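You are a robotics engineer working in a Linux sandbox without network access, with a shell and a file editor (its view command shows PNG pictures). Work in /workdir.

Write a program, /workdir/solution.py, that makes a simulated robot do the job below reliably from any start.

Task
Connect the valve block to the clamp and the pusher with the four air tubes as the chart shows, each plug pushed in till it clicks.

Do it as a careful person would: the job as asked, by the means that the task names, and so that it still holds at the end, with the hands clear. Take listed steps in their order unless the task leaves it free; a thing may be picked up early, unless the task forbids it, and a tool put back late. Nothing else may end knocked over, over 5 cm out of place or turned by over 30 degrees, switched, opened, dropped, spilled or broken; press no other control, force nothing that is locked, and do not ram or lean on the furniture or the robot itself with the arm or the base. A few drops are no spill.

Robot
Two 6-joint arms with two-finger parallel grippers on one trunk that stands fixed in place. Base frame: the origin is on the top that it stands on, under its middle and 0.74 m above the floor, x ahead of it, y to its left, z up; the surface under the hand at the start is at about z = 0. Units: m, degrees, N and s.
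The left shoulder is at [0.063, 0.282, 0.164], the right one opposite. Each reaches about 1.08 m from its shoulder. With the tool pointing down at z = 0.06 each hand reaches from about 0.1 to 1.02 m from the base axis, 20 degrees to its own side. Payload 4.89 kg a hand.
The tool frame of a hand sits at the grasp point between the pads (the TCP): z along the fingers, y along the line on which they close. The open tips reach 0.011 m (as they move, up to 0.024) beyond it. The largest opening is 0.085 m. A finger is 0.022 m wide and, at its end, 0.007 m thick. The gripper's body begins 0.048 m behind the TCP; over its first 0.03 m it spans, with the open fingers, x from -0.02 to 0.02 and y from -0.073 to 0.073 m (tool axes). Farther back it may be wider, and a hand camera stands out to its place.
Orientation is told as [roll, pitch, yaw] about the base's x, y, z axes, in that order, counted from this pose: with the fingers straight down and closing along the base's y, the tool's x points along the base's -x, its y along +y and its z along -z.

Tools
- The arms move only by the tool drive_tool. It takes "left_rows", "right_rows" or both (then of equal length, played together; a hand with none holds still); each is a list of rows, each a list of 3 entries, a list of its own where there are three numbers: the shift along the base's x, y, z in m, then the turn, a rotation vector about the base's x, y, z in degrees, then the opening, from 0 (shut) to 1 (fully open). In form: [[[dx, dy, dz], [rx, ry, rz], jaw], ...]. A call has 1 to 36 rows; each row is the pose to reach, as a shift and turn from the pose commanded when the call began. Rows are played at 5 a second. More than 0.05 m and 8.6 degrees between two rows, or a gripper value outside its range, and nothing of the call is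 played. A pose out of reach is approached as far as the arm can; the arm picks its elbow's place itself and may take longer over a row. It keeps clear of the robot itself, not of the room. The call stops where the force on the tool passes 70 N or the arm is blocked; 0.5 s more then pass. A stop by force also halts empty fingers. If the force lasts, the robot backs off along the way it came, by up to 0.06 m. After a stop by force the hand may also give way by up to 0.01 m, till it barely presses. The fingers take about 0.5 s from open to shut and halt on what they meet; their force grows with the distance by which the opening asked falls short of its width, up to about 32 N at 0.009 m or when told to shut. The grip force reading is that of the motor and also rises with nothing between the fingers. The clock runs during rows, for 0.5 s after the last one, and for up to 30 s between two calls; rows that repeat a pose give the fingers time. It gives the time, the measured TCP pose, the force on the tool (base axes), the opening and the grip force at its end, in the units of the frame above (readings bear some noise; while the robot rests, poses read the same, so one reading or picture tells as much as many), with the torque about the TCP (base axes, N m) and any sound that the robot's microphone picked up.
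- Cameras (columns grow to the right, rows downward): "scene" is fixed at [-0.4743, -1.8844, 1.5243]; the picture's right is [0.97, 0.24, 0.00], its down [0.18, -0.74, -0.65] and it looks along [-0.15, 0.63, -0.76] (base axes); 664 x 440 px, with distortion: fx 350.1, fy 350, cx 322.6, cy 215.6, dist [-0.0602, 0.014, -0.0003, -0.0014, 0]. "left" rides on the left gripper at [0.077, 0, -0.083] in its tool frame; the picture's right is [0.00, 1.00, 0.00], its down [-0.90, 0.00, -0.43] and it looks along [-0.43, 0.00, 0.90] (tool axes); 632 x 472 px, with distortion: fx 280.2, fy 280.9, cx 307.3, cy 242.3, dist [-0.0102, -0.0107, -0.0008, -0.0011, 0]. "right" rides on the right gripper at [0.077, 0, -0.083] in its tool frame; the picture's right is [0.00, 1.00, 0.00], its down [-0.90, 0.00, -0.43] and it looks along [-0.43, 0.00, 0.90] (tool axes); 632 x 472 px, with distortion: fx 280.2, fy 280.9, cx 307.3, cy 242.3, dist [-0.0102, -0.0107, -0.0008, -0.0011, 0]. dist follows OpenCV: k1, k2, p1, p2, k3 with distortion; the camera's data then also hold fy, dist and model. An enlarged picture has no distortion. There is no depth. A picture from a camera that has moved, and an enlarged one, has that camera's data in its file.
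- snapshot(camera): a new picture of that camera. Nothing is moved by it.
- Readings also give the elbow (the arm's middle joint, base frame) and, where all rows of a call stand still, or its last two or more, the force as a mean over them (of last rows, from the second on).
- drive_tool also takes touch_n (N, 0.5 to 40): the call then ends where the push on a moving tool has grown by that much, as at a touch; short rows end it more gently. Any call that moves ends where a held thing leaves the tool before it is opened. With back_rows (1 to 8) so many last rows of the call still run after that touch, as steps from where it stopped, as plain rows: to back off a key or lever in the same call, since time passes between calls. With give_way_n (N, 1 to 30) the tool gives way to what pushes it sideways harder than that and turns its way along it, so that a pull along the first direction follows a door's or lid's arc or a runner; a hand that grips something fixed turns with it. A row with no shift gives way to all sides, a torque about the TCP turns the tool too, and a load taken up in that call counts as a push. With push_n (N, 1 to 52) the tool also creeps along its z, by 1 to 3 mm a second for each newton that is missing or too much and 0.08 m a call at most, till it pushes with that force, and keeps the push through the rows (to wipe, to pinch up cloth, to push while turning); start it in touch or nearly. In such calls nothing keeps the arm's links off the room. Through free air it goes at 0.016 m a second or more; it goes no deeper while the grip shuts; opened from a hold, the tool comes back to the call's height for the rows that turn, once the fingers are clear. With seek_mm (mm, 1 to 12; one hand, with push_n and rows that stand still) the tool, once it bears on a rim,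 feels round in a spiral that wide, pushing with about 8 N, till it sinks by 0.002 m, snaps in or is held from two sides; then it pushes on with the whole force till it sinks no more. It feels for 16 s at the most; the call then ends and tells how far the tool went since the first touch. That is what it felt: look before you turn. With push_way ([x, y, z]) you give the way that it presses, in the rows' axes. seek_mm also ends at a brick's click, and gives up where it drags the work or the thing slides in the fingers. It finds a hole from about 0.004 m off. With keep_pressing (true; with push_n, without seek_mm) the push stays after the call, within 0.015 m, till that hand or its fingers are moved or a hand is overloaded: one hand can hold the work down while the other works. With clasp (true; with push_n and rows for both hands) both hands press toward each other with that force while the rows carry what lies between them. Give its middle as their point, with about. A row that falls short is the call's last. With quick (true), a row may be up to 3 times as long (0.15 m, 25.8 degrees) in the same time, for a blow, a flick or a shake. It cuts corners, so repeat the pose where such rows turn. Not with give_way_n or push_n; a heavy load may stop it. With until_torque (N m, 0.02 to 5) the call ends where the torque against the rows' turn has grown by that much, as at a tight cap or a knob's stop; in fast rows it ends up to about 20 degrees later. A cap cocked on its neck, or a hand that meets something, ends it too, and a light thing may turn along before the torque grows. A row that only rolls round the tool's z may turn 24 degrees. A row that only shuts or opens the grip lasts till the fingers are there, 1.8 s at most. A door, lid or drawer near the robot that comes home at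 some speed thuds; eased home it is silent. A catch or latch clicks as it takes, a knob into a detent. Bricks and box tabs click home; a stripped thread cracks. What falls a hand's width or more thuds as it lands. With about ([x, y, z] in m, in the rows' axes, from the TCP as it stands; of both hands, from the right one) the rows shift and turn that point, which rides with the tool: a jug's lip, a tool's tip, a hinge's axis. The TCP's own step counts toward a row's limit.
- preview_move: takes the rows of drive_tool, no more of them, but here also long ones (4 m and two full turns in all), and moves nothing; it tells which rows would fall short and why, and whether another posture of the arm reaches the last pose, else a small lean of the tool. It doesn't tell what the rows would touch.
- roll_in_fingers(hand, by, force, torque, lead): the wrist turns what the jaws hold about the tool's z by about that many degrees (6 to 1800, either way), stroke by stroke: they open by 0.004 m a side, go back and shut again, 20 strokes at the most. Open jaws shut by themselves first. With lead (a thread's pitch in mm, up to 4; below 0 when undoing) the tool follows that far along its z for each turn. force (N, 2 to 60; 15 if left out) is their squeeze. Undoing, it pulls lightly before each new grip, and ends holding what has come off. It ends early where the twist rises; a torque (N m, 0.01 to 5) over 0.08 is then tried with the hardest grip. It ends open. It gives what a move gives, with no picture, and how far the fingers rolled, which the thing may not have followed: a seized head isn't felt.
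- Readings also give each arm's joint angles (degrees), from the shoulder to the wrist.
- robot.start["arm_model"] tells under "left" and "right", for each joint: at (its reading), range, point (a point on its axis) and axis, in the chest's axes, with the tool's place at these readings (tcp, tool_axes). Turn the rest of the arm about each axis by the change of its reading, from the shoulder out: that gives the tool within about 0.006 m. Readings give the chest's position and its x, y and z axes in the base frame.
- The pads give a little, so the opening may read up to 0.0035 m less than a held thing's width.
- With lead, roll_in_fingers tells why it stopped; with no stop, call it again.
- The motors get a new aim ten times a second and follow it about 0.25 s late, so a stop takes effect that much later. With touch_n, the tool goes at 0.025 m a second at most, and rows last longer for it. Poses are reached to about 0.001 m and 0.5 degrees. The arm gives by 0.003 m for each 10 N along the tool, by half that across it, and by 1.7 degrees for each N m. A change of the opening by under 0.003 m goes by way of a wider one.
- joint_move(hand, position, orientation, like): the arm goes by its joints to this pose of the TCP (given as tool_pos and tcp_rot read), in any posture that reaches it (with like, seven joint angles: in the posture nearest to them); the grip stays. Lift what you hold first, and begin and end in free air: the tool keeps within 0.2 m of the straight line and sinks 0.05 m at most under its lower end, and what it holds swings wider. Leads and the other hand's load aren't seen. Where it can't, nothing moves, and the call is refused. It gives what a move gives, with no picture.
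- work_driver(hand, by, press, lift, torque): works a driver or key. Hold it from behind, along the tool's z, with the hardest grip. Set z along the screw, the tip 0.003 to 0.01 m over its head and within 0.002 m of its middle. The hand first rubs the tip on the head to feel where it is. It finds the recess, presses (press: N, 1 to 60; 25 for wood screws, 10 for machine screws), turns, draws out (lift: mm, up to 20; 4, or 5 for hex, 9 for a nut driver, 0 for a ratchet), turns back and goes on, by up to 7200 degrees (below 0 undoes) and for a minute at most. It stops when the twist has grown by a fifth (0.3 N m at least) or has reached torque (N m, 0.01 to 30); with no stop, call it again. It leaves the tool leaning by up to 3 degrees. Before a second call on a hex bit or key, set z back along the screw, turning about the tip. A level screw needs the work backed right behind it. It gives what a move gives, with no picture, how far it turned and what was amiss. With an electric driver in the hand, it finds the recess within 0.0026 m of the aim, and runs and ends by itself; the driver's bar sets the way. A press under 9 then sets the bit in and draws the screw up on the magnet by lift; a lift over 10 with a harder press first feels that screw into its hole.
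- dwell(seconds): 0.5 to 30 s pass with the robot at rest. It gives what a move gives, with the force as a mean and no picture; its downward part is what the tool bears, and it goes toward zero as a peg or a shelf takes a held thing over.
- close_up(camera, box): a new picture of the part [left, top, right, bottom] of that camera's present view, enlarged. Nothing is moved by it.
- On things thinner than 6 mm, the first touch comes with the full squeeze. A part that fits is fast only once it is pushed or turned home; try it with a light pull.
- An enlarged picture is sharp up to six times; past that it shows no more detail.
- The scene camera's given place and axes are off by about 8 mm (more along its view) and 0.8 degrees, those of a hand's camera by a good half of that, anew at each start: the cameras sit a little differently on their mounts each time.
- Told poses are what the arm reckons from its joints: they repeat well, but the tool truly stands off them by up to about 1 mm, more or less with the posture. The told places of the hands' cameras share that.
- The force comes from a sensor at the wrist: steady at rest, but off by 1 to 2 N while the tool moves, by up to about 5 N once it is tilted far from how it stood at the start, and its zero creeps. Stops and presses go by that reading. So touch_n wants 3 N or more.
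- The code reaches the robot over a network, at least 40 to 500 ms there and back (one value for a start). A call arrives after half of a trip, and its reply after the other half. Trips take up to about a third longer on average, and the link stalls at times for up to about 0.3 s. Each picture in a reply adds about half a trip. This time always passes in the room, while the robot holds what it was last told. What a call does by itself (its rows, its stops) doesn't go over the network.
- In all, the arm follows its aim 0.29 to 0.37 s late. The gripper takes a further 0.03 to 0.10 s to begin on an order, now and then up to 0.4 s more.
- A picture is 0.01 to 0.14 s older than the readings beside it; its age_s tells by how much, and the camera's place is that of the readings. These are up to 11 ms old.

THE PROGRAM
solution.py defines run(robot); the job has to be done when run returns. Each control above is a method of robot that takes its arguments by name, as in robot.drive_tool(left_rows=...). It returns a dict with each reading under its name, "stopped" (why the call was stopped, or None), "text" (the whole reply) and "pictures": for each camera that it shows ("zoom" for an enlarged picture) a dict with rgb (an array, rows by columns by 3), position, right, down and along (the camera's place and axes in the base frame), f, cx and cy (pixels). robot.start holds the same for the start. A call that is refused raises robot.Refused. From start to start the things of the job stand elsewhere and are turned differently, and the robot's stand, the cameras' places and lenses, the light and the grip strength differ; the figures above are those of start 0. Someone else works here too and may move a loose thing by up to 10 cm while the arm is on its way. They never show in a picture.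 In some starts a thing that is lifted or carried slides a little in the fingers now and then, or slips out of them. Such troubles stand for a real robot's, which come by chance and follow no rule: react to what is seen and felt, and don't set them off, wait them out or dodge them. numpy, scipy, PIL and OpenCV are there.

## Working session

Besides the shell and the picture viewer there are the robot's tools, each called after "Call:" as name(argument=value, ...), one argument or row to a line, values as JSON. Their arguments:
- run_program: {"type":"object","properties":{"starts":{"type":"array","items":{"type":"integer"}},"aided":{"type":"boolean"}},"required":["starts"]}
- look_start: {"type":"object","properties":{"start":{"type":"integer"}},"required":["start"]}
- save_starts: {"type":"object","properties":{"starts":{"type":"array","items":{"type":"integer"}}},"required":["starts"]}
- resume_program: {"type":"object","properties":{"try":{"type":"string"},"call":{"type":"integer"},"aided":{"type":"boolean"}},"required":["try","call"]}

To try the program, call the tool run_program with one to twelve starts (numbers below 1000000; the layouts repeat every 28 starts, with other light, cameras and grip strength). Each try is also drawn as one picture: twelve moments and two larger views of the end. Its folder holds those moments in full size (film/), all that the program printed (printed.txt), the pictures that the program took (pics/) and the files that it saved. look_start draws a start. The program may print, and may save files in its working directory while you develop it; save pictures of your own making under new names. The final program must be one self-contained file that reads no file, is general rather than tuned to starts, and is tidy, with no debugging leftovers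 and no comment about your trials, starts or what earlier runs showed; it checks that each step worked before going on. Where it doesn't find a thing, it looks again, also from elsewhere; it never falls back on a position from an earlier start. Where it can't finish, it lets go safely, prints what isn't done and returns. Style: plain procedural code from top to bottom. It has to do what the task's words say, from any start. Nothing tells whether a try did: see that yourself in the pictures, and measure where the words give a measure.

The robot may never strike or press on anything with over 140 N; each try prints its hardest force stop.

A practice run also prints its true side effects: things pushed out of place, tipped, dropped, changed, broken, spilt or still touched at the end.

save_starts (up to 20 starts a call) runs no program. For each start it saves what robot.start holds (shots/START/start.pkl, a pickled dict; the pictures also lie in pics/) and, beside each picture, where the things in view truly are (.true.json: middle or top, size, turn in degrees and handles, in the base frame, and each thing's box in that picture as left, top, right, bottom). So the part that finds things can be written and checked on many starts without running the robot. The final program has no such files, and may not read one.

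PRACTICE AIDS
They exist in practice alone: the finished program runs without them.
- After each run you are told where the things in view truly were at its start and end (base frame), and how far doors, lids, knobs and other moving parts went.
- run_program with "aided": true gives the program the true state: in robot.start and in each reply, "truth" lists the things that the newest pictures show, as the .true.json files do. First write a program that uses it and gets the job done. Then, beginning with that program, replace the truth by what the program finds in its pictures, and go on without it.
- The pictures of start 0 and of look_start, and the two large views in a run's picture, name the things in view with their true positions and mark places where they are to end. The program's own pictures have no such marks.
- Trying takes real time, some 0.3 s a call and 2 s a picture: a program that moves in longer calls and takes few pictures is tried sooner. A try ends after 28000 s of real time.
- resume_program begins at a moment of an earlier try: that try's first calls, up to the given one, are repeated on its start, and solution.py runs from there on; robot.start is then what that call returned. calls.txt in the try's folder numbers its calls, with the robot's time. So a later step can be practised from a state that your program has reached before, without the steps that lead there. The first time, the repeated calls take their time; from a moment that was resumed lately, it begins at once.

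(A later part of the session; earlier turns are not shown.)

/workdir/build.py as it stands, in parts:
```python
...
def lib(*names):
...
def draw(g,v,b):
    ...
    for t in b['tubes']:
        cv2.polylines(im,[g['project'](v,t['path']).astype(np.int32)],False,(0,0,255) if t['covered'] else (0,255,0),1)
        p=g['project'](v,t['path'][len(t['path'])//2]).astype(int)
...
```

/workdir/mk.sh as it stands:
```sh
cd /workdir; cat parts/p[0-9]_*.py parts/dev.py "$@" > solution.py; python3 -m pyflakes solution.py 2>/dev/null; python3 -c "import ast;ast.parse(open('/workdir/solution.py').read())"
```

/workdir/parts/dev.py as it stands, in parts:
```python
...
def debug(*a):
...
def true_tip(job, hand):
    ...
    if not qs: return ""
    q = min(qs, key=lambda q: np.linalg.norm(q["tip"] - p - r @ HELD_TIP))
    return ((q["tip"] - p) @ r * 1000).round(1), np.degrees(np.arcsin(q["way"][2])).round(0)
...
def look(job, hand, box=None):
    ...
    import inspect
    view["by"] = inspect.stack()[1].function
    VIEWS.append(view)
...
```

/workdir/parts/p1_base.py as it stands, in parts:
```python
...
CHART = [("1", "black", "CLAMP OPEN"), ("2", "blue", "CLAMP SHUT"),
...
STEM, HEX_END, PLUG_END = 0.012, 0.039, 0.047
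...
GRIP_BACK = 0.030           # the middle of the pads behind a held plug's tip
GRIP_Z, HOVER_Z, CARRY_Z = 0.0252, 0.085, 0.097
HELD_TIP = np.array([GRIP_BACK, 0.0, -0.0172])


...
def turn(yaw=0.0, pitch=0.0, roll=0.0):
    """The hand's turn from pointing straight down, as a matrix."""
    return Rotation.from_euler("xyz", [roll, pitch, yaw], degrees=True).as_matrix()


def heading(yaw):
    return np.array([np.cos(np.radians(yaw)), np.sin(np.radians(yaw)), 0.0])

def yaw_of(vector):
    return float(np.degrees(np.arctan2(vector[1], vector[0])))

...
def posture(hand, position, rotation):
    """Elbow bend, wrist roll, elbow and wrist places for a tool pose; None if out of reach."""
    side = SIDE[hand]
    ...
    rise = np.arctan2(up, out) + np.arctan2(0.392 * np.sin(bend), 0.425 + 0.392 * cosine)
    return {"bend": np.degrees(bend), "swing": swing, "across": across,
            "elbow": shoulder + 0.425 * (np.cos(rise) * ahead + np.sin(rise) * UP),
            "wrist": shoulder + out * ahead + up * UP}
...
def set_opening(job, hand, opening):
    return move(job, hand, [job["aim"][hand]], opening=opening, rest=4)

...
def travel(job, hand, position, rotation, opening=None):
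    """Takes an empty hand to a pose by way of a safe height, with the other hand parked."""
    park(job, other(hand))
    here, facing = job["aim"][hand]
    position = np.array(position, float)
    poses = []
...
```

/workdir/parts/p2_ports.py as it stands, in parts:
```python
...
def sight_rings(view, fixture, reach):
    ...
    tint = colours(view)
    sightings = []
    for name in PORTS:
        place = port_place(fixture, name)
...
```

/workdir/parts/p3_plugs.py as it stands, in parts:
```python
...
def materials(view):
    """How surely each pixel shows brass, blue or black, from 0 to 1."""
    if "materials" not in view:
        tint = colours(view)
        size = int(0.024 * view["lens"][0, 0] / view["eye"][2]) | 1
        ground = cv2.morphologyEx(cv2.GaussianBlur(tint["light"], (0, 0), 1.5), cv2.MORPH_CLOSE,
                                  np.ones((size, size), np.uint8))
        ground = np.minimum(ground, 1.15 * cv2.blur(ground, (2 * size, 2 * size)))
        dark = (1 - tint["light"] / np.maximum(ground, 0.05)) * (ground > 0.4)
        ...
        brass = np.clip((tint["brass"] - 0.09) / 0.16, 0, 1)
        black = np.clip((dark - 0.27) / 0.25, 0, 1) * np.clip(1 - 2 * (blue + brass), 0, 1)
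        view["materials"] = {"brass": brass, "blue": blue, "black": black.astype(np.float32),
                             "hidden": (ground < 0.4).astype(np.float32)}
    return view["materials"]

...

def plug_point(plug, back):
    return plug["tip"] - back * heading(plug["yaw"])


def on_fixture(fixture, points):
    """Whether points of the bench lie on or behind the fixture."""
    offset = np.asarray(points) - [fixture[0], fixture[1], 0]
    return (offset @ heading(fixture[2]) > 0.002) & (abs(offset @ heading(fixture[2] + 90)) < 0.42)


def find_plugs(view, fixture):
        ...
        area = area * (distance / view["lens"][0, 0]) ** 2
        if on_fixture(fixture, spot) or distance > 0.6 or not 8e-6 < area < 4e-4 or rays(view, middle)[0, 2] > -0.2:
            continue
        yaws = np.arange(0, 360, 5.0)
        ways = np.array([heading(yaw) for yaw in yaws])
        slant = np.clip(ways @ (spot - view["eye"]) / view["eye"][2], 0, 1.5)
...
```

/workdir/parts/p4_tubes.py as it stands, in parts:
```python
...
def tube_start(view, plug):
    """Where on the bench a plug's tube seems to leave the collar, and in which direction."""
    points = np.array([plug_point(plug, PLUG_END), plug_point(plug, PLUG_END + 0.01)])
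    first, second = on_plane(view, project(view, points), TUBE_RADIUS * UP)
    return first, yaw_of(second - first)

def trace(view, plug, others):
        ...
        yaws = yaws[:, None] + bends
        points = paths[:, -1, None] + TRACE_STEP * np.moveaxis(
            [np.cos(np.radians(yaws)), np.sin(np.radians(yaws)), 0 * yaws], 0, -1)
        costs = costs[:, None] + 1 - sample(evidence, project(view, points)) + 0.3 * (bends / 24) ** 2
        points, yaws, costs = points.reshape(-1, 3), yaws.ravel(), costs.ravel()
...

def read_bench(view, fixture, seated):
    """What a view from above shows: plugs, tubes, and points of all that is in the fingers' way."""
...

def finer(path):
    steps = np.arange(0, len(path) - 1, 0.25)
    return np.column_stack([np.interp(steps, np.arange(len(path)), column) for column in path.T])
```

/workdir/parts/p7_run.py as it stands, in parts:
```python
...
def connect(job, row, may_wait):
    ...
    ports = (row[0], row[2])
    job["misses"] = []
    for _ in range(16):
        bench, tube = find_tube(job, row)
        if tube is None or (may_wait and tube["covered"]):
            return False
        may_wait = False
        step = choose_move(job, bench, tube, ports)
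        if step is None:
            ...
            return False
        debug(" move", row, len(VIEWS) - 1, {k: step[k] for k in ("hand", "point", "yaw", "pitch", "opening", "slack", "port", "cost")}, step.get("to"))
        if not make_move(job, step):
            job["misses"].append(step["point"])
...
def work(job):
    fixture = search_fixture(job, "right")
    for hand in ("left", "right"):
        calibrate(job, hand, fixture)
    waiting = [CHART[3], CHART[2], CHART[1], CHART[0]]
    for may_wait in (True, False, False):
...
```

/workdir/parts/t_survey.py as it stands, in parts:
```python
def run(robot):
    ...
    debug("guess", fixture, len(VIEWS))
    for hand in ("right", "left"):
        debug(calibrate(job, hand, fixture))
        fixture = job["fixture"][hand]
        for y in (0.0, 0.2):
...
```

View /workdir/tmp/m.png

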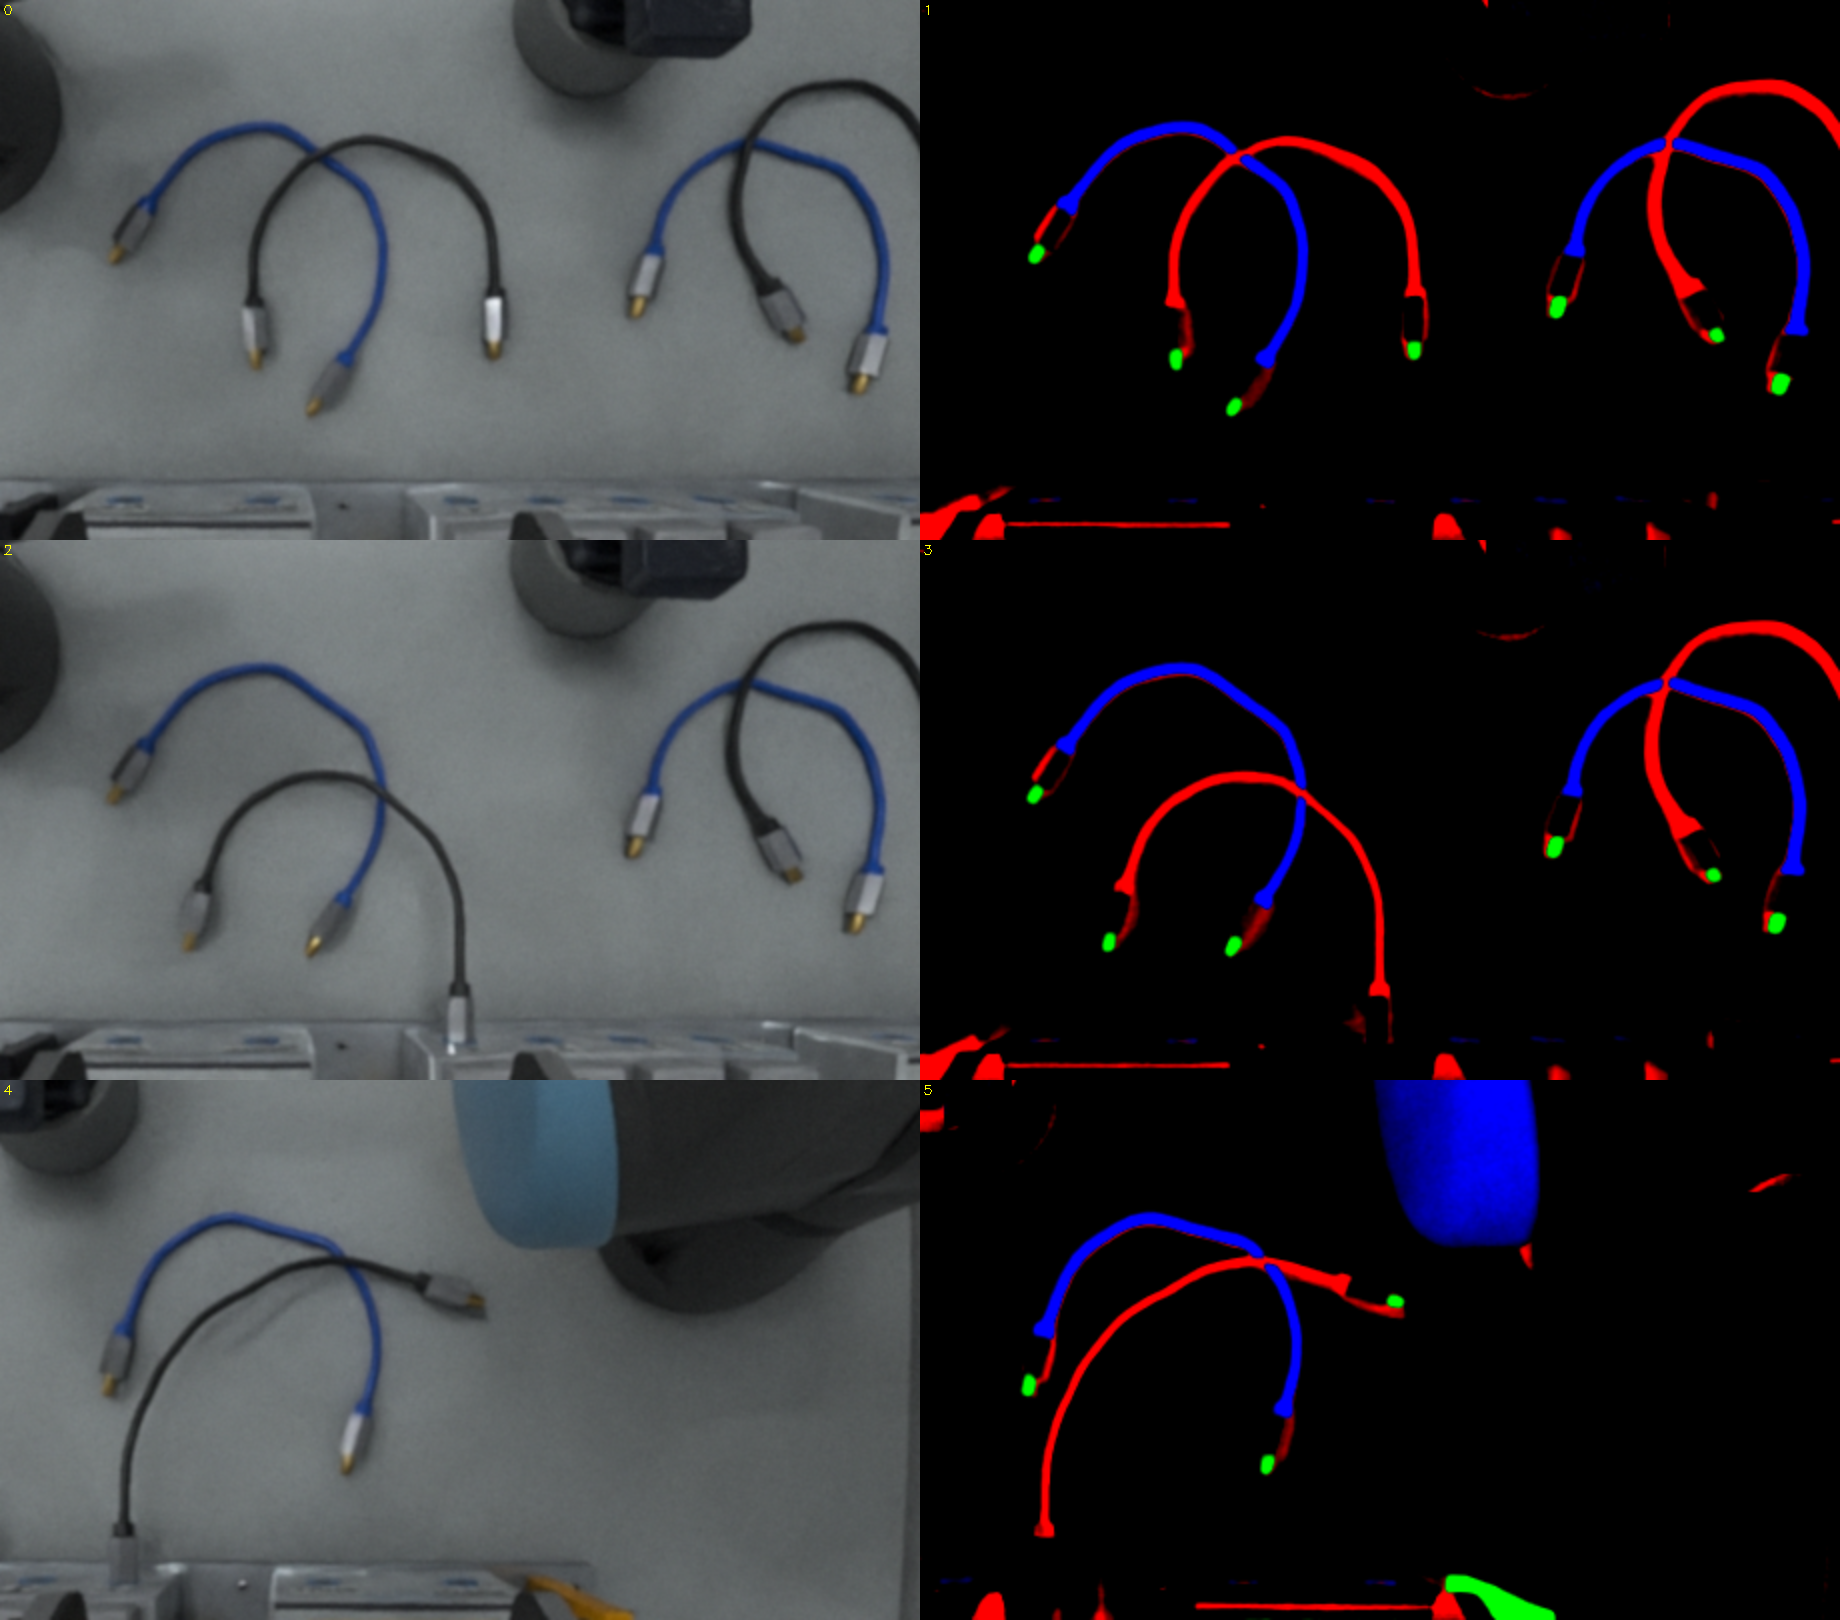

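```bash
cd /workdir && python3 - <<'E'
s=open('parts/p1_base.py').read()
s=s.replace('''    return Rotation.from_euler("xyz", [roll, pitch, yaw], degrees=True).as_matrix()''',
'''    return Rotation.from_euler("xyz", np.stack(np.broadcast_arrays(roll, pitch, yaw), axis=-1), degrees=True).as_matrix()''')
s=s.replace('''    return np.array([np.cos(np.radians(yaw)), np.sin(np.radians(yaw)), 0.0])''',
'''    angle = np.radians(yaw)
    return np.stack([np.cos(angle), np.sin(angle), np.zeros_like(angle)], axis=-1)''')
s=s.replace('''    return float(np.degrees(np.arctan2(vector[1], vector[0])))''','''    return np.degrees(np.arctan2(vector[..., 1], vector[..., 0]))''')
s=s.replace('''    """Elbow bend, wrist roll, elbow and wrist places for a tool pose; None if out of reach."""''','''    """The arm's swing, elbow bend, elbow and wrist places for a tool pose; None if out of reach."""''')
s=s.replace(''' "swing": swing, "across": across,
''',''' "swing": swing,
''')
s=s.replace('''opening=opening, rest=4)''','''opening=opening, rest=1)''')
s=s.replace('''GRIP_Z, HOVER_Z, CARRY_Z = 0.0252, 0.085, 0.097
HELD_TIP = np.array([GRIP_BACK, 0.0, -0.0172])
''','''GRIP_Z, HOVER_Z = 0.0252, 0.085
DRAG_Z, PORT_CARRY_Z, HIGH_CARRY_Z = 0.045, 0.07, 0.097
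''')
open('parts/p1_base.py','w').write(s)

s=open('parts/p2_ports.py').read()
s=s.replace('''    sightings = []
    stations =''','''    park(job, other(hand))
    sightings = []
    stations =''')
open('parts/p2_ports.py','w').write(s)

s=open('parts/p3_plugs.py').read()
s=s.replace('''        size = int(0.024 * view["lens"][0, 0] / view["eye"][2]) | 1
        ground = cv2.morphologyEx(cv2.GaussianBlur(tint["light"], (0, 0), 1.5), cv2.MORPH_CLOSE,
                                  np.ones((size, size), np.uint8))
''','''        size = int(0.024 * view["lens"][0, 0] / view["eye"][2]) | 1
        square = np.ones((size, size), np.uint8)
        ground = cv2.morphologyEx(cv2.GaussianBlur(tint["light"], (0, 0), 1.5), cv2.MORPH_CLOSE, square)
''')
s=s.replace('''        black = np.clip((dark - 0.27) / 0.25, 0, 1) * np.clip(1 - 2 * (blue + brass), 0, 1)
        view["materials"] = {"brass": brass, "blue": blue, "black": black.astype(np.float32),
                             "hidden": (ground < 0.4).astype(np.float32)}''','''        black = np.clip((dark - 0.27) / 0.25, 0, 1) * np.clip(1 - 2 * (blue + brass), 0, 1)
        hidden = (ground < 0.4) | (cv2.dilate(cv2.erode(blue, square), square, iterations=2) > 0.3)
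        view["materials"] = {"brass": brass, "blue": blue * ~hidden, "black": (black * ~hidden).astype(np.float32),
                             "hidden": hidden.astype(np.float32)}''')
s=s.replace('''    """How surely each pixel shows brass, blue or black, from 0 to 1."""''','''    """How surely each pixel shows brass, a blue or black tube, or a part of the robot, from 0 to 1."""''')
s=s.replace("ways = np.array([heading(yaw) for yaw in yaws])","ways = heading(yaws)")
s=s.replace('''def plug_point(plug, back):
    return plug["tip"] - back * heading(plug["yaw"])
''','''def plug_point(plug, back):
    return plug["tip"] - np.multiply.outer(back, heading(plug["yaw"]))
''')
s=s.replace('''def on_fixture(fixture, points):
    """Whether points of the bench lie on or behind the fixture."""
    offset = np.asarray(points) - [fixture[0], fixture[1], 0]
    return (offset @ heading(fixture[2]) > 0.002) & (abs(offset @ heading(fixture[2] + 90)) < 0.42)
''','''def fixture_depth(fixture, points):
    """How far points lie behind the fixture's face; below zero before or beside it."""
    offset = (np.asarray(points) - [fixture[0], fixture[1], 0]) @ turn(fixture[2])
    return np.minimum(offset[..., 0], 0.42 - abs(offset[..., 1]))
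''')
s=s.replace("if on_fixture(fixture, spot) or distance > 0.6 or","if fixture_depth(fixture, spot) > 0.002 or distance > 0.6 or")
open('parts/p3_plugs.py','w').write(s)

s=open('parts/p4_tubes.py').read()
s=s.replace('''points[:, -1, None]''','XX')
s=s.replace('''        points = paths[:, -1, None] + TRACE_STEP * np.moveaxis(
            [np.cos(np.radians(yaws)), np.sin(np.radians(yaws)), 0 * yaws], 0, -1)
''','''        points = paths[:, -1, None] + TRACE_STEP * heading(yaws)
''')
s=s.replace('''    points = np.array([plug_point(plug, PLUG_END), plug_point(plug, PLUG_END + 0.01)])
    first, second = on_plane(view, project(view, points), TUBE_RADIUS * UP)
''','''    first, second = on_plane(view, project(view, plug_point(plug, [PLUG_END, PLUG_END + 0.01])), TUBE_RADIUS * UP)
''')
i=s.index('def read_bench'); 
s=s[:i]+'''def finer(path):
    steps = np.arange(0, len(path) - 0.9, 1 / 3)
    return np.column_stack([np.interp(steps, np.arange(len(path)), column) for column in path.T])


def plug_body(plug):
    """Points along a plug's middle and sides."""
    sides = plug_point(plug, np.linspace(STEM, HEX_END, 7))
    aside = HEX_RADIUS * heading(plug["yaw"] + 90)
    return np.vstack([plug_point(plug, np.linspace(0, PLUG_END, 10)), sides + aside, sides - aside])


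def lies_under(view, tube, upper):
    """Whether a tube of the other colour, or a finished one, passes over a tube."""
    colour, above = tube["ends"][0]["colour"], upper["ends"][0]["colour"]
    path = finer(tube["path"])
    pixels = project(view, path)
    crossing = cKDTree(project(view, finer(upper["path"]))).query(pixels)[0] < 1.5
    if colour == above:
        return upper["seated"] == 2 and bool((crossing & (path[:, 2] < 0.02)).any())
    seen = sample(materials(view)[above] - materials(view)[colour], pixels[None])[0]
    return bool(crossing.any()) and seen[crossing].mean() > 0


def read_bench(view, fixture, seated):
    """What a view from above shows: the tubes, and points of all that may be in the fingers' way."""
    maps = materials(view)
    loose = find_plugs(view, fixture)
    plugs = [seated_plug(fixture, port, colour) for port, colour in seated.items()] + loose
    tubes = find_tubes(view, plugs)
    for tube in tubes:
        tube["path"] = raised_path(view, tube)
        tube["seated"] = sum("port" in end for end in tube["ends"])
    for tube in tubes:
        tube["under"] = [upper for upper in tubes if upper is not tube and lies_under(view, tube, upper)]
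    stray = (maps["blue"] + maps["black"] + maps["brass"] > 0.8).astype(np.uint8)
    scale = view["lens"][0, 0] / view["eye"][2]
    for line, width in [(tube["path"], 0.024) for tube in tubes] + [(plug_body(plug)[:10], 0.04) for plug in plugs]:
        cv2.polylines(stray, [project(view, line).astype(np.int32)], False, 0, int(width * scale))
    pixels = np.argwhere(cv2.morphologyEx(stray, cv2.MORPH_OPEN, np.ones((3, 3), np.uint8)))[::6, ::-1]
    spots = on_plane(view, np.vstack([[0, 0], pixels]), TUBE_RADIUS * UP)
    things = [spots[fixture_depth(fixture, spots) < -0.008]] + [plug_body(plug) for plug in plugs]
    return {"fixture": fixture, "tubes": tubes, "loose": loose,
            "things": np.vstack(things + [finer(tube["path"]) for tube in tubes])}


'''
open('parts/p4_tubes.py','w').write(s)
s=open('build.py').read()
s=s.replace("if t['covered']","if t['under']")
open('build.py','w').write(s)
E
cat > parts/p5_plan.py <<'E'
# ---------------------------------------------------------------- where the hands can work

def trunk_margin(hand, hubs):
    """How far the arm stays from the trunk when its wrist is over these points."""
    across = 0.42 - SIDE[hand] * hubs[..., 1]
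    return np.minimum(np.maximum(0.36 - across, hubs[..., 0] - 0.06 - 0.25 * across),
                      np.hypot(hubs[..., 0], hubs[..., 1]) - 0.15)


def can_stand(hand, position, yaw, lean):
    """Whether a hand reaches a pose with the wrist in range and the arm clear of the trunk."""
    rotation = turn(yaw, *lean)
    return (in_reach(hand, position, rotation) and abs(wrap(yaw) - posture(hand, position, rotation)["swing"]) < 165
            and trunk_margin(hand, position + 0.2 * rotation[:, 2]) > 0)


def grip_place(point, yaw, lean):
    """The tool's place at which the fingers stand round a point with their tips all but on the bench."""
    pitch, roll = np.radians(np.abs(lean))
    height = GRIP_Z * np.cos(pitch) + 0.011 * np.sin(pitch) + 0.02 * np.sin(roll)
    shaft = turn(yaw, *lean)[:, 2]
    return point + (height - point[2]) * shaft / shaft[2]


def overhang(fixture, positions, rotations):
    """How far the gripper and its camera would stand in the fixture."""
    outline = np.array([[x, side * y, z] for side in (-1, 1) for x, y, z in
                        [(0.028, 0.056, 0.05), (-0.028, 0.056, 0.05), (0.033, 0.04, 0.08), (-0.105, 0.03, 0.08)]])
    return fixture_depth(fixture, positions[..., None, :] + outline @ np.swapaxes(rotations, -1, -2)).max(axis=-1)


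def can_grip(hand, fixture, point, yaw, lean):
    position = grip_place(point, yaw, lean)
    return (overhang(fixture, position, turn(yaw, *lean)) < 0 and can_stand(hand, position, yaw, lean)
            and can_stand(hand, position + 0.06 * UP, yaw, lean))


def plugging_pitch(job, hand, port, pitch):
    """The hand's pitch for pushing in a plug that was gripped at some pitch; None if the port is out of reach."""
    fixture = job["fixture"][hand]
    position = port_place(fixture, port) + turn(fixture[2]) @ [-0.05, 0, 0.017]
    for choice in sorted((-12, -6, 0, 5), key=lambda choice: abs(choice - pitch)):
        if abs(choice - pitch) <= 7 and can_stand(hand, position, fixture[2], (choice, 0)):
            return choice
    return None


def room(things, points, yaws, opening):
    """How far the open fingers stay from other things as they come down round points."""
    offset = (things - points[..., None, :]) @ turn(yaws)
    half_width = opening / 2 + 0.009 + 0.3 * things[:, 2]
    return np.maximum(abs(offset[..., 0]) - 0.013, abs(offset[..., 1]) - half_width).min(axis=-1, initial=0.03)


def without(things, own):
    return things[cKDTree(own).query(things)[0] > 1e-6]


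def loop_depth(loop, points):
    """How far points lie inside a finished tube's loop, seen from above; below zero outside."""
    first, last = (end["tip"] + 0.1 * heading(end["yaw"]) for end in loop["ends"])
    outline = np.vstack([first, loop["path"], last])[:, :2].astype(np.float32)
    return np.array([cv2.pointPolygonTest(outline, (float(x), float(y)), True) for x, y, _ in np.atleast_2d(points)])


def passes_raised(things, first, last):
    """Whether the way between two points leads over something that stands off the bench."""
    raised = things[things[:, 2] > 0.02, :2]
    return len(raised) > 0 and cKDTree(raised).query(np.linspace(first[:2], last[:2], 60))[0].min() < 0.028


# ---------------------------------------------------------------- choosing the next move

def goals_of(tube, ports):
    """Which loose plug of a tube goes to which port, such that the tube is not twisted."""
    first, second = tube["ends"]
    if "port" in first:
        return [(second, port) for port in ports if port != first["port"]]
    curl = wrap(np.diff(yaw_of(np.diff(tube["path"], axis=0)))).sum()
    first_is_left = curl > 0 if abs(curl) > 60 else first["tip"][1] > second["tip"][1]
    return list(zip((first, second), sorted(ports, key=PORTS.get, reverse=bool(first_is_left))))


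def handles_of(job, bench, tube):
    """The places where the fingers have room to take a tube: at its loose plugs and along its length."""
    path, fine = tube["path"], finer(tube["path"])
    run = np.arange(len(fine)) * TRACE_STEP / 3
    handles = []
    for plug, at in zip(tube["ends"], (0.0, run[-1])):
        if "port" not in plug:
            own = np.vstack([plug_body(plug), fine[abs(run - at) < 0.05]])
            handles.append({"plug": plug, "point": plug_point(plug, GRIP_BACK), "yaw": plug["yaw"], "at": at,
                            "openings": (0.032, 0.025), "things": without(bench["things"], own)})
    for k in range(5, len(path) - 5, 3):
        if path[k, 2] < 0.012:
            own = fine[abs(run - k * TRACE_STEP) < 0.05]
            handles += [{"plug": None, "point": path[k], "yaw": wrap(yaw_of(path[k + 2] - path[k - 2]) + flip),
                         "at": k * TRACE_STEP, "openings": (0.022,), "things": without(bench["things"], own)}
                        for flip in (0, 180)]
    for handle in handles:
        for handle["opening"] in handle["openings"]:
            space = room(handle["things"], handle["point"], handle["yaw"], handle["opening"])
            if space > 0.003:
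                break
        misses = sum(np.linalg.norm(handle["point"] - point) < 0.012 for point in job["misses"])
        handle["cost"] = 60 * max(0, 0.008 - space) + 0.8 * misses + abs(handle["yaw"]) / 500 if space > 0 else np.inf
    return [handle for handle in handles if np.isfinite(handle["cost"])]


def grips_of(job, bench, handle, leans):
    """The hands and leans with which a handle can be taken, each with what speaks against it."""
    for hand in job["fixture"]:
        for lean in leans:
            if can_grip(hand, bench["fixture"], handle["point"], handle["yaw"], lean):
                cost = (handle["cost"] + 0.15 * (hand != job["hand"]) + abs(lean[0]) / 40 + abs(lean[1]) / 20
                        + max(0, -SIDE[hand] * handle["point"][1] - 0.05))
                yield dict(handle, hand=hand, lean=lean, cost=cost)


def trail(lead, moved, points, yaws, length):
    """Where a plug (points, yaws) ends when the tube is moved by a place that far along from it."""
    chord = points - lead
    span = np.linalg.norm(chord[..., :2], axis=-1, keepdims=True)
    new = (chord - min(1.0, (length / 0.22) ** 2) * (moved - lead)) * [1, 1, 0]
    size = np.linalg.norm(new, axis=-1, keepdims=True) + 1e-6
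    new = new / size * np.clip(size, np.minimum(span, 0.17), np.maximum(span, 0.86 * length))
    swing = wrap(yaw_of(new) - yaw_of(chord))
    return (moved + new) * [1, 1, 0] + PLUG_Z * UP, yaws + np.clip(1.5 * swing, -90, 90)


def trouble(bench, tube, points, yaws, port):
    """How hard it would be to take a plug of the tube to its port from each of these poses."""
    own = np.vstack([finer(tube["path"])] + [plug_body(end) for end in tube["ends"] if "port" not in end])
    reach = np.max([np.minimum(np.hypot(points[:, 0] - 0.06, points[:, 1] - 0.42 * SIDE[hand]) - 0.26,
                               trunk_margin(hand, points)) for hand in HANDS], axis=0)
    space = room(without(bench["things"], own), points, yaws, 0.032)
    return (30 * np.maximum(0, -reach) + 40 * np.maximum(0, 0.015 - space)
            + 40 * np.maximum(0, overhang(bench["fixture"], points, turn(yaws)) + 0.01))


def hooking(bench, loops, points, port):
    """Above zero where a plug lies within one of these loops and its port does not: its tube would catch."""
    cost = np.zeros(len(points))
    for loop in loops:
        if loop_depth(loop, port_place(bench["fixture"], port))[0] < 0:
            depth = loop_depth(loop, points)
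            cost += 3 * (depth > -0.005) + 30 * np.maximum(0, depth + 0.03)
    return cost


def trouble_after(bench, tube, first, second):
    """The trouble with the second plug once the first is in its port. Each is (points, yaws, port)."""
    seat = port_place(bench["fixture"], first[2]) - (GRIP_BACK - STEM) * heading(bench["fixture"][2])
    points, yaws = trail(first[0], seat, second[0], second[1], TUBE_LENGTH)
    spread = (second[0][:, 1] - seat[1]) * np.sign(PORTS[second[2]] - PORTS[first[2]])
    return 0.8 * trouble(bench, tube, points, yaws, second[2]) + 12 * np.maximum(0, 0.08 - spread)


def poses_of(goals):
    return [(plug_point(plug, [GRIP_BACK]), np.array([plug["yaw"]]), port) for plug, port in goals]


def connections(job, bench, tube, goals, handles):
    """The ways to take a plug of the tube straight to its port."""
    poses = poses_of(goals)
    loops = [upper for upper in tube["under"] if upper["seated"] == 2]
    catches = [hooking(bench, loops, points, port)[0] >= 3 for points, _, port in poses]
    steps = []
    for k, (plug, port) in enumerate(goals):
        later = 4.0 * any(catches) + (trouble_after(bench, tube, poses[k], poses[1 - k])[0] if len(goals) == 2 else 0)
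        for handle in [handle for handle in handles if handle["plug"] is plug and not catches[k]]:
            for grip in grips_of(job, bench, handle, itertools.product((0, 6, -6, 12, -12), (0, 8, -8))):
                pitch = plugging_pitch(job, grip["hand"], port, grip["lean"][0])
                if pitch is not None:
                    cost = grip["cost"] + later + max(0, -SIDE[grip["hand"]] * PORTS[port])
                    steps.append(dict(grip, port=port, plugging_pitch=pitch, cost=cost))
    return steps


def shift_outcomes(tube, goals, handle):
    """Places to lay a handle down: (points, yaws), and for each loose plug the poses it would come to."""
    point = handle["point"]
    if tube["seated"]:
        pivot = plug_point(tube["ends"][0], PLUG_END + 0.05) * [1, 1, 0]
        swings = np.tile([-45, -32, -20, -10, 10, 20, 32, 45], 2)
        shrink = np.repeat([[1, 1, 1], [0.88, 0.88, 1]], 8, axis=0)
        lag = 1.0 if handle["plug"] else 0.75
        (points, yaws, port), = poses_of(goals)
        return (pivot + turn(swings) @ (point - pivot) * shrink, handle["yaw"] + swings,
                [(pivot + turn(lag * swings) @ (points[0] - pivot) * shrink, yaws + lag * swings, port)])
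    grid = np.arange(-0.18, 0.19, 0.03)
    targets = point + np.array([[dx, dy, 0] for dx in grid for dy in grid if 0.02 < np.hypot(dx, dy) < 0.2])
    poses = []
    for (plug, _), (points, yaws, port), at in zip(goals, poses_of(goals), (0.0, (len(tube["path"]) - 1) * TRACE_STEP)):
        if handle["plug"] is plug:
            poses.append((targets, np.repeat(yaws, len(targets)), port))
        else:
            poses.append(trail(point, targets, points, yaws, abs(handle["at"] - at)) + (port,))
    return targets, np.full(len(targets), handle["yaw"]), poses


def shifts(job, bench, tube, goals, handles):
    """The ways to lay the tube so that its plugs are easier to take to their ports."""
    loops = [loop for loop in bench["tubes"] if loop["seated"] == 2]
    over = [upper for upper in tube["under"] if upper["seated"] == 2]
    steps = []
    for handle in handles:
        grips = list(grips_of(job, bench, handle, [(0, 0), (12, 0), (-12, 0), (25, 0), (-22, 0)]))
        if not grips:
            continue
        targets, yaws, poses = shift_outcomes(tube, goals, handle)
        costs = np.min([trouble(bench, tube, *pose) + (trouble_after(bench, tube, pose, poses[1 - k]) if len(poses) == 2 else 0)
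                        for k, pose in enumerate(poses)], axis=0)
        costs += sum(hooking(bench, over if tube["seated"] else loops, points, port) for points, _, port in poses)
        costs += 0.8 + 0.4 * job["shifts"] + 3 * np.linalg.norm(targets - handle["point"], axis=1)
        costs += 0.0 if handle["plug"] else 0.2 + 2 * min(handle["at"], TUBE_LENGTH - handle["at"])
        usable = (room(handle["things"], targets, yaws, handle["opening"]) > 0.002) & (abs(yaws) < 180)
        for loop in over if handle["plug"] else loops:
            way = np.linspace(handle["point"], targets, 6).reshape(-1, 3)
            depth = loop_depth(loop, way).reshape(6, -1)
            usable &= (depth * np.sign(depth[0]) > 0.008).all(axis=0)
        order = [k for k in np.argsort(costs) if usable[k]][:25]
        for grip in grips:
            k = next((k for k in order if can_grip(grip["hand"], bench["fixture"], targets[k], yaws[k], grip["lean"])), None)
            if k is not None:
                steps.append(dict(grip, port=None, to=(targets[k], yaws[k]), cost=grip["cost"] + costs[k]))
    return steps


def choose_step(job, bench, tube, ports):
    """The best move that the robot confirms it can make; None if there is none."""
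    goals, handles = goals_of(tube, ports), handles_of(job, bench, tube)
    direct = connections(job, bench, tube, goals, handles)
    steps = [step for step in direct if step["cost"] < 1.0]
    for _ in range(2):
        for step in sorted(steps, key=lambda step: step["cost"])[:15]:
            hand, lean = step["hand"], step["lean"]
            park(job, other(hand))
            position, rotation = grip_place(step["point"], step["yaw"], lean), turn(step["yaw"], *lean)
            poses = [(position + 0.11 * UP, rotation), (position, rotation)]
            if step["port"] is None:
                poses.append((grip_place(*step["to"], lean), turn(step["to"][1], *lean)))
            if is_clear(job, hand, poses):
                return step
            debug("  refused", hand, lean, step["point"], step["yaw"], step.get("to"))
        steps = [step for step in direct if step["cost"] >= 1.0] + shifts(job, bench, tube, goals, handles)
    return None


E
python3 - <<'E'
s=open('/workdir/parts/p5_plan.py').read()
s=s.replace("grips_of(job, bench, handle, itertools.product((0, 6, -6, 12, -12), (0, 8, -8)))","grips_of(job, bench, handle, list(itertools.product((0, 6, -6, 12, -12), (0, 8, -8))))")
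open('/workdir/parts/p5_plan.py','w').write(s)
E
cat > parts/p6_act.py <<'E'
# ---------------------------------------------------------------- handling the plugs

def rise(job, hand):
    position, rotation = job["aim"][hand]
    move(job, hand, [([position[0], position[1], max(position[2], 0.14)], rotation)], step=0.03, rest=0)


def let_go(job, hand):
    set_opening(job, hand, gap(job, hand) + 0.012)
    rise(job, hand)


def take(job, step):
    """Grips the plug or the tube that a move begins with. Returns whether it is in the fingers."""
    hand, point, yaw, lean, plug = (step[key] for key in ("hand", "point", "yaw", "lean", "plug"))
    position = grip_place(point, yaw, lean)
    if not travel(job, hand, [position[0], position[1], HOVER_Z], turn(yaw, *lean), step["opening"]):
        return False
    if plug is not None:
        seen = [p for p in find_plugs(look(job, hand), job["fixture"][hand]) if p["colour"] == plug["colour"]
                and np.linalg.norm(p["tip"] - plug["tip"]) < 0.011 and abs(wrap(p["yaw"] - yaw)) < 20]
        debug("  hover", [(p["tip"] - plug["tip"], p["yaw"] - yaw) for p in seen])
        if not seen:
            return False
        point, yaw = plug_point(seen[0], GRIP_BACK), seen[0]["yaw"]
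    position, rotation = grip_place(point, yaw, lean), turn(yaw, *lean)
    move(job, hand, [([position[0], position[1], 0.06], rotation)], rest=0)
    move(job, hand, [(position, rotation)], step=0.02, touch_n=6)
    if not arrived(job, hand, position, 0.003):
        debug("  not down", tool_pose(job, hand)[0] - position)
        return False
    set_opening(job, hand, 0.0 if plug is not None else 0.001)
    debug("  gap", gap(job, hand))
    job["held"] = {"way": heading(yaw) @ rotation, "tip": (point + GRIP_BACK * heading(yaw) - position) @ rotation}
    return 0.0135 < gap(job, hand) < 0.019 if plug is not None else 0.003 < gap(job, hand) < 0.009


def carry(job, hand, poses):
    """Moves what a hand holds. Returns whether it got there freely and is still in the fingers."""
    width, load = gap(job, hand), force(job, hand)
    reply = move(job, hand, poses, step=0.025, rest=1)
    debug("  carried", reply["stopped"], gap(job, hand), force(job, hand), reply["heard"])
    return not reply["stopped"] and gap(job, hand) > width - 0.003


def set_down(job, hand, point, yaw, lean, height):
    """Lays what a hand holds on the bench and lets go."""
    here, facing = job["aim"][hand]
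    position, rotation = grip_place(point, yaw, lean), turn(yaw, *lean)
    if carry(job, hand, [([here[0], here[1], height], facing), ([position[0], position[1], height], rotation)]):
        move(job, hand, [(position + 0.001 * UP, rotation)], step=0.02, touch_n=5)
    let_go(job, hand)


def tip_error(job, hand):
    """How far the held plug's tip shows from where it should be (aside, up); None if it doesn't show."""
    position, rotation = tool_pose(job, hand)
    tip, way = position + rotation @ job["held"]["tip"], rotation @ job["held"]["way"]
    across = np.column_stack([rotation[:, 1], np.cross(way, rotation[:, 1])])
    view = look(job, hand, [227, 270, 387, 410])
    pixels = np.argwhere(np.ones(view["rgb"].shape[:2]))[:, ::-1]
    offset = ((on_plane(view, pixels, tip, way) - tip) @ across).reshape(view["rgb"].shape[:2] + (2,))
    brass = cv2.GaussianBlur(colours(view)["brass"], (0, 0), 1.5) * (abs(offset) < [0.006, 0.016]).all(axis=2)
    _, labels, stats, _ = cv2.connectedComponentsWithStats((brass > max(0.1, 0.5 * brass.max())).astype(np.uint8))
    if len(stats) < 2 or stats[1:, 4].max() < 150:
        return None
    stem = offset[labels == 1 + np.argmax(stats[1:, 4])]
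    return across @ [stem[:, 0].mean(), np.percentile(stem[:, 1], 99.5) - 0.0018]


def push_home(job, hand, start, way):
    """Pushes the held plug into a port, from the tool's place with the tip at the mouth. Returns (latched, depth)."""
    rotation = job["aim"][hand][1]
    reply = move(job, hand, [(start - 0.004 * way, rotation), (start + 0.006 * way, rotation)], step=0.003, touch_n=10)
    depth = (tool_pose(job, hand)[0] - start) @ way
    heard = reply["heard"]
    debug("  in", bool(reply["stopped"]), depth, force(job, hand), heard)
    if reply["stopped"] and depth < 0.003 and "snap" not in heard:
        return False, depth
    reply = move(job, hand, [(start + 0.021 * way, rotation)], step=0.002, rest=2, touch_n=17)
    depth = (tool_pose(job, hand)[0] - start) @ way
    heard += reply["heard"]
    debug("  home", bool(reply["stopped"]), depth, force(job, hand), heard, (tool_pose(job, hand)[0] - start) * 1000)
    if not reply["stopped"]:
        move(job, hand, [(start + depth * way, rotation)], step=0.004, rest=0)
    if "snap" in heard:
        return True, depth
    reply = move(job, hand, [(start + (depth - 0.008) * way, rotation)], step=0.001, touch_n=9)
    debug("  pull", reply["stopped"], (tool_pose(job, hand)[0] - start) @ way, force(job, hand))
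    return bool(reply["stopped"]) and gap(job, hand) > 0.0135, depth


def plug_in(job, step, things):
    """Brings the held plug to its port and pushes it in till it clicks. Returns whether it did."""
    hand, held = step["hand"], job["held"]
    fixture = job["fixture"][hand]
    mouth, way = port_place(fixture, step["port"]), heading(fixture[2])
    rotation = turn(fixture[2], step["plugging_pitch"])
    here, facing = job["aim"][hand]
    ready = mouth - rotation @ held["tip"] - 0.012 * way
    above = ready - 0.012 * way
    height = HIGH_CARRY_Z if passes_raised(things, here, above) else PORT_CARRY_Z
    if not carry(job, hand, [([here[0], here[1], height], facing), ([above[0], above[1], height], rotation),
                             (ready, rotation)]):
        return False
    for _ in range(3):
        error = tip_error(job, hand)
        position, facing = tool_pose(job, hand)
        debug("  tip", None if error is None else error * 1000, held["tip"] * 1000, true_tip(job, hand))
        if error is None or np.linalg.norm(error) > 0.007:
            return False
        start = job["aim"][hand][0] + mouth - (position + facing @ held["tip"] + error)
        latched, depth = push_home(job, hand, start, way)
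        if latched:
            return True
        if depth < 0.007:
            held["tip"] = held["tip"] - depth * held["way"]
        if not carry(job, hand, [(start + (min(depth, 0) - 0.008) * way, rotation)]) or abs(depth) > 0.006:
            return False
    return False


def make_step(job, step):
    """Carries out a move. The hand ends empty and up. Returns whether it went as planned."""
    hand = job["hand"] = step["hand"]
    if not take(job, step):
        if gap(job, hand) < step["opening"] - 0.003:
            set_opening(job, hand, step["opening"])
        rise(job, hand)
        return False
    if step["port"] is None:
        job["shifts"] += 1
        high = step["plug"] and passes_raised(step["things"], step["point"], step["to"][0])
        set_down(job, hand, *step["to"], step["lean"], HIGH_CARRY_Z if high else DRAG_Z)
        return True
    if plug_in(job, step, step["things"]):
        job["seated"][step["port"]] = step["plug"]["colour"]
        let_go(job, hand)
        return True
    if gap(job, hand) > 0.003:
        set_down(job, hand, step["point"], step["yaw"], step["lean"], HIGH_CARRY_Z)
    else:
        let_go(job, hand)
    return False


E
python3 - <<'E'
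s=open('/workdir/parts/p7_run.py').read()
s=s.replace('''    job["misses"] = []
''','''    job["misses"], job["shifts"] = [], 0
''').replace('''(may_wait and tube["covered"])''','''(may_wait and any(upper["seated"] < 2 for upper in tube["under"]))''')
s=s.replace("choose_move","choose_step").replace("make_move","make_step").replace('"pitch", "opening", "slack",','"lean", "opening", "at",')
s=s.replace('''    for hand in ("left", "right"):
        calibrate(job, hand, fixture)
''','''    for hand in ("right", "left"):
        calibrate(job, hand, fixture)
''')
open('/workdir/parts/p7_run.py','w').write(s)
s=open('/workdir/parts/dev.py').read()
s=s.replace("r @ HELD_TIP",'r @ job["held"]["tip"]').replace('''    view["by"] =''','''    view["seated"] = dict(job.get("seated", {}))
    view["by"] =''')
open('/workdir/parts/dev.py','w').write(s)
E
sh mk.sh
cat > tmp/e7.py <<'E'
import sys,time; sys.path.insert(0,'.')
from data import *; from mont import mont; from build import lib,draw
g=lib(); globals().update(g)
np.set_printoptions(precision=3,suppress=True)
def plan(job,v,seated,row):
    t0=time.time(); b=read_bench(v,job['fixture'][v['hand']],seated); t1=time.time()
    mid=(PORTS[row[0]]+PORTS[row[2]])/2; begun={row[0],row[2]}&set(seated)
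    ts=[t for t in b['tubes'] if t['ends'][0]['colour']==row[1] and {e['port'] for e in t['ends'] if 'port' in e}==begun]
    if not ts: print('none'); return
    t=min(ts,key=lambda t:abs(t['path'][:,1].mean()-b['fixture'][1]-mid))
    goals,hs=goals_of(t,(row[0],row[2])),handles_of(job,b,t)
    c=connections(job,b,t,goals,hs); t2=time.time(); sh=shifts(job,b,t,goals,hs)
    print(v['n'],row,'under',[(u['ends'][0]['colour'],u['seated']) for u in t['under']],len(b['things']),'t %.1f %.1f %.1f'%(t1-t0,t2-t1,time.time()-t2))
    for m in sorted(c,key=lambda m:m['cost'])[:1]+sorted(sh,key=lambda m:m['cost'])[:1]:
        print('    ',m['hand'],m['point'],round(m['yaw']),m['lean'],'at %.3f'%m['at'],m['port'] or (m['to'][0],round(m['to'][1])),round(m['cost'],2))
if __name__=='__main__':
    d=load(f'runs/013_start11'); job=dict(d['job'],hand='right',misses=[],shifts=0)
    K={'4':'black','PUSHER OPEN':'black'}; B={**K,'3':'blue','PUSHER SHUT':'blue'}
    for n,seated,row in ((13,{},3),(18,{'4':'black'},3),(25,K,2),(33,K,2),(36,{**K,'3':'blue'},2),(42,B,1),(43,B,0),(48,{**B,'1':'black'},0)):
        plan(job,d['views'][n],seated,CHART[row])
    for s in (1,15,17,19):
        d=load(f'runs/011_start{s}'); job=dict(d['job'],hand='right',misses=[],shifts=0); print(s)
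        for n,row in ((8,3),(8,2),(16,1),(16,0)): plan(job,d['views'][n],{},CHART[row])
E
python3 tmp/e7.py
```

```text
13 ('4', 'black', 'PUSHER OPEN') under [] 823 t 0.9 0.0 0.3
     right [ 0.198 -0.217  0.007] 2 (6, 0) at 0.282 PUSHER OPEN 0.15
     right [ 0.198 -0.217  0.007] 2 (12, 0) at 0.282 (array([ 0.228, -0.247,  0.007]), 2) 1.23
18 ('4', 'black', 'PUSHER OPEN') under [] 818 t 1.0 0.0 0.1
     right [ 0.226 -0.252  0.007] -17 (12, 0) at 0.294 PUSHER OPEN 0.33
     right [ 0.141 -0.162  0.003] 84 (0, 0) at 0.174 (array([ 0.154, -0.175,  0.003]), 94) 1.61
25 ('3', 'blue', 'PUSHER SHUT') under [('black', 2)] 823 t 1.2 0.0 0.5
     right [ 0.13  -0.137  0.003] 17 (12, 0) at 0.192 (array([0.13 , 0.013, 0.003]), 17) 1.97
33 ('3', 'blue', 'PUSHER SHUT') under [] 830 t 1.1 0.0 0.3
     right [ 0.196 -0.089  0.007] -24 (0, 0) at 0.288 3 1.58
     right [ 0.196 -0.089  0.007] -24 (0, 0) at 0.288 (array([0.226, 0.061, 0.007]), -24) 1.4
36 ('3', 'blue', 'PUSHER SHUT') under [] 824 t 1.1 0.0 0.1
     right [ 0.136 -0.233  0.007] -65 (-6, -8) at 0.294 PUSHER SHUT 0.68
     right [ 0.129 -0.106  0.003] 49 (12, 0) at 0.174 (array([ 0.125, -0.026,  0.003]), 4) 1.86
42 ('2', 'blue', 'CLAMP SHUT') under [('black', 0)] 885 t 1.2 0.0 0.3
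     left [0.164 0.04  0.007] -16 (0, 0) at 0.000 2 0.18
     left [0.164 0.04  0.007] -16 (0, 0) at 0.000 (array([0.164, 0.07 , 0.007]), -16) 1.07
43 ('1', 'black', 'CLAMP OPEN') under [] 779 t 1.2 0.0 0.1
     right [0.183 0.129 0.007] 32 (6, 0) at 0.282 1 2.28
     right [0.118 0.099 0.003] 8 (25, 0) at 0.228 (array([ 0.148, -0.051,  0.003]), 8) 2.58
48 ('1', 'black', 'CLAMP OPEN') under [] 787 t 1.3 0.0 0.0
     left [0.138 0.102 0.008] -51 (12, 0) at 0.156 (array([0.197, 0.135, 0.008]), -96) 2.23
1
8 ('4', 'black', 'PUSHER OPEN') under [] 784 t 0.9 0.0 0.4
     right [ 0.204 -0.099  0.007] -28 (0, 0) at 0.000 PUSHER OPEN 0.11
     right [ 0.204 -0.099  0.007] -28 (0, 0) at 0.000 (array([ 0.174, -0.099,  0.007]), -28) 1.0
8 ('3', 'blue', 'PUSHER SHUT') under [] 784 t 0.9 0.0 0.3
     right [ 0.273 -0.215  0.007] -20 (0, 0) at 0.288 3 0.15
     right [ 0.273 -0.215  0.007] -20 (0, 0) at 0.288 (array([ 0.243, -0.215,  0.007]), -20) 1.01
16 ('2', 'blue', 'CLAMP SHUT') under [('black', 0)] 760 t 1.0 0.0 0.4
     right [ 0.217 -0.034  0.007] -24 (0, 0) at 0.000 2 0.67
     right [ 0.217 -0.034  0.007] -24 (0, 0) at 0.000 (array([ 0.277, -0.124,  0.007]), -24) 1.17
16 ('1', 'black', 'CLAMP OPEN') under [] 760 t 0.9 0.0 0.3
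     right [0.238 0.201 0.007] 60 (0, 0) at 0.282 1 0.48
     right [0.238 0.201 0.007] 60 (0, 0) at 0.282 (array([0.268, 0.201, 0.007]), 60) 1.3
15
8 ('4', 'black', 'PUSHER OPEN') under [] 708 t 0.8 0.0 0.5
     right [ 0.299 -0.077  0.007] 2 (0, 0) at 0.000 PUSHER OPEN 0.0
     right [ 0.299 -0.077  0.007] 2 (0, 0) at 0.000 (array([ 0.269, -0.077,  0.007]), 2) 0.89
8 ('3', 'blue', 'PUSHER SHUT') under [] 708 t 0.7 0.0 0.4
     right [ 0.313 -0.199  0.007] 8 (0, 0) at 0.000 3 0.02
     right [ 0.335 -0.357  0.007] 7 (0, 0) at 0.288 (array([ 0.335, -0.327,  0.007]), 7) 0.9
16 ('2', 'blue', 'CLAMP SHUT') under [] 625 t 1.0 0.0 0.3
     left [0.304 0.207 0.007] -12 (0, 0) at 0.288 CLAMP SHUT 0.91
     left [0.304 0.207 0.007] -12 (0, 0) at 0.288 (array([0.304, 0.177, 0.007]), -12) 1.06
16 ('1', 'black', 'CLAMP OPEN') under [] 625 t 1.0 0.0 0.2
     left [0.276 0.26  0.007] -8 (0, 0) at 0.000 1 0.17
     left [0.276 0.26  0.007] -8 (0, 0) at 0.000 (array([0.306, 0.26 , 0.007]), -8) 1.06
17
8 ('4', 'black', 'PUSHER OPEN') under [] 680 t 0.7 0.0 0.6
     right [ 0.319 -0.149  0.007] 12 (0, 0) at 0.282 PUSHER OPEN 0.02
     right [ 0.319 -0.149  0.007] 12 (0, 0) at 0.282 (array([ 0.319, -0.119,  0.007]), 12) 0.91
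8 ('3', 'blue', 'PUSHER SHUT') under [] 680 t 0.7 0.0 0.3
     right [ 0.223 -0.197  0.007] 25 (0, 0) at 0.000 3 0.05
     right [ 0.223 -0.197  0.007] 25 (0, 0) at 0.000 (array([ 0.193, -0.197,  0.007]), 25) 0.94
16 ('2', 'blue', 'CLAMP SHUT') under [('black', 0)] 609 t 0.9 0.0 0.4
     right [0.298 0.057 0.007] -7 (0, 0) at 0.000 2 0.49
     right [0.298 0.057 0.007] -7 (0, 0) at 0.000 (array([0.298, 0.087, 0.007]), -7) 0.91
16 ('1', 'black', 'CLAMP OPEN') under [] 609 t 1.0 0.1 0.3
     left [0.323 0.335 0.007] -2 (0, 0) at 0.282 CLAMP OPEN 0.18
     left [0.323 0.335 0.007] -2 (0, 0) at 0.282 (array([0.353, 0.335, 0.007]), -2) 1.04
19
8 ('4', 'black', 'PUSHER OPEN') under [] 655 t 0.5 0.0 0.6
     right [ 0.303 -0.092  0.007] 2 (0, 0) at 0.282 PUSHER OPEN 0.0
     right [ 0.303 -0.092  0.007] 2 (0, 0) at 0.282 (array([ 0.273, -0.092,  0.007]), 2) 0.89
none
16 ('2', 'blue', 'CLAMP SHUT') under [] 687 t 1.1 0.0 0.3
     right [0.298 0.141 0.007] -2 (0, 0) at 0.000 2 0.67
     right [0.298 0.141 0.007] -2 (0, 0) at 0.000 (array([0.268, 0.021, 0.007]), -2) 1.27
16 ('1', 'black', 'CLAMP OPEN') under [] 687 t 0.9 0.0 0.2
     left [0.303 0.338 0.007] -5 (6, 0) at 0.000 1 1.15
     right [0.303 0.338 0.007] -5 (0, 0) at 0.000 (array([0.273, 0.248, 0.007]), -5) 1.61
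```

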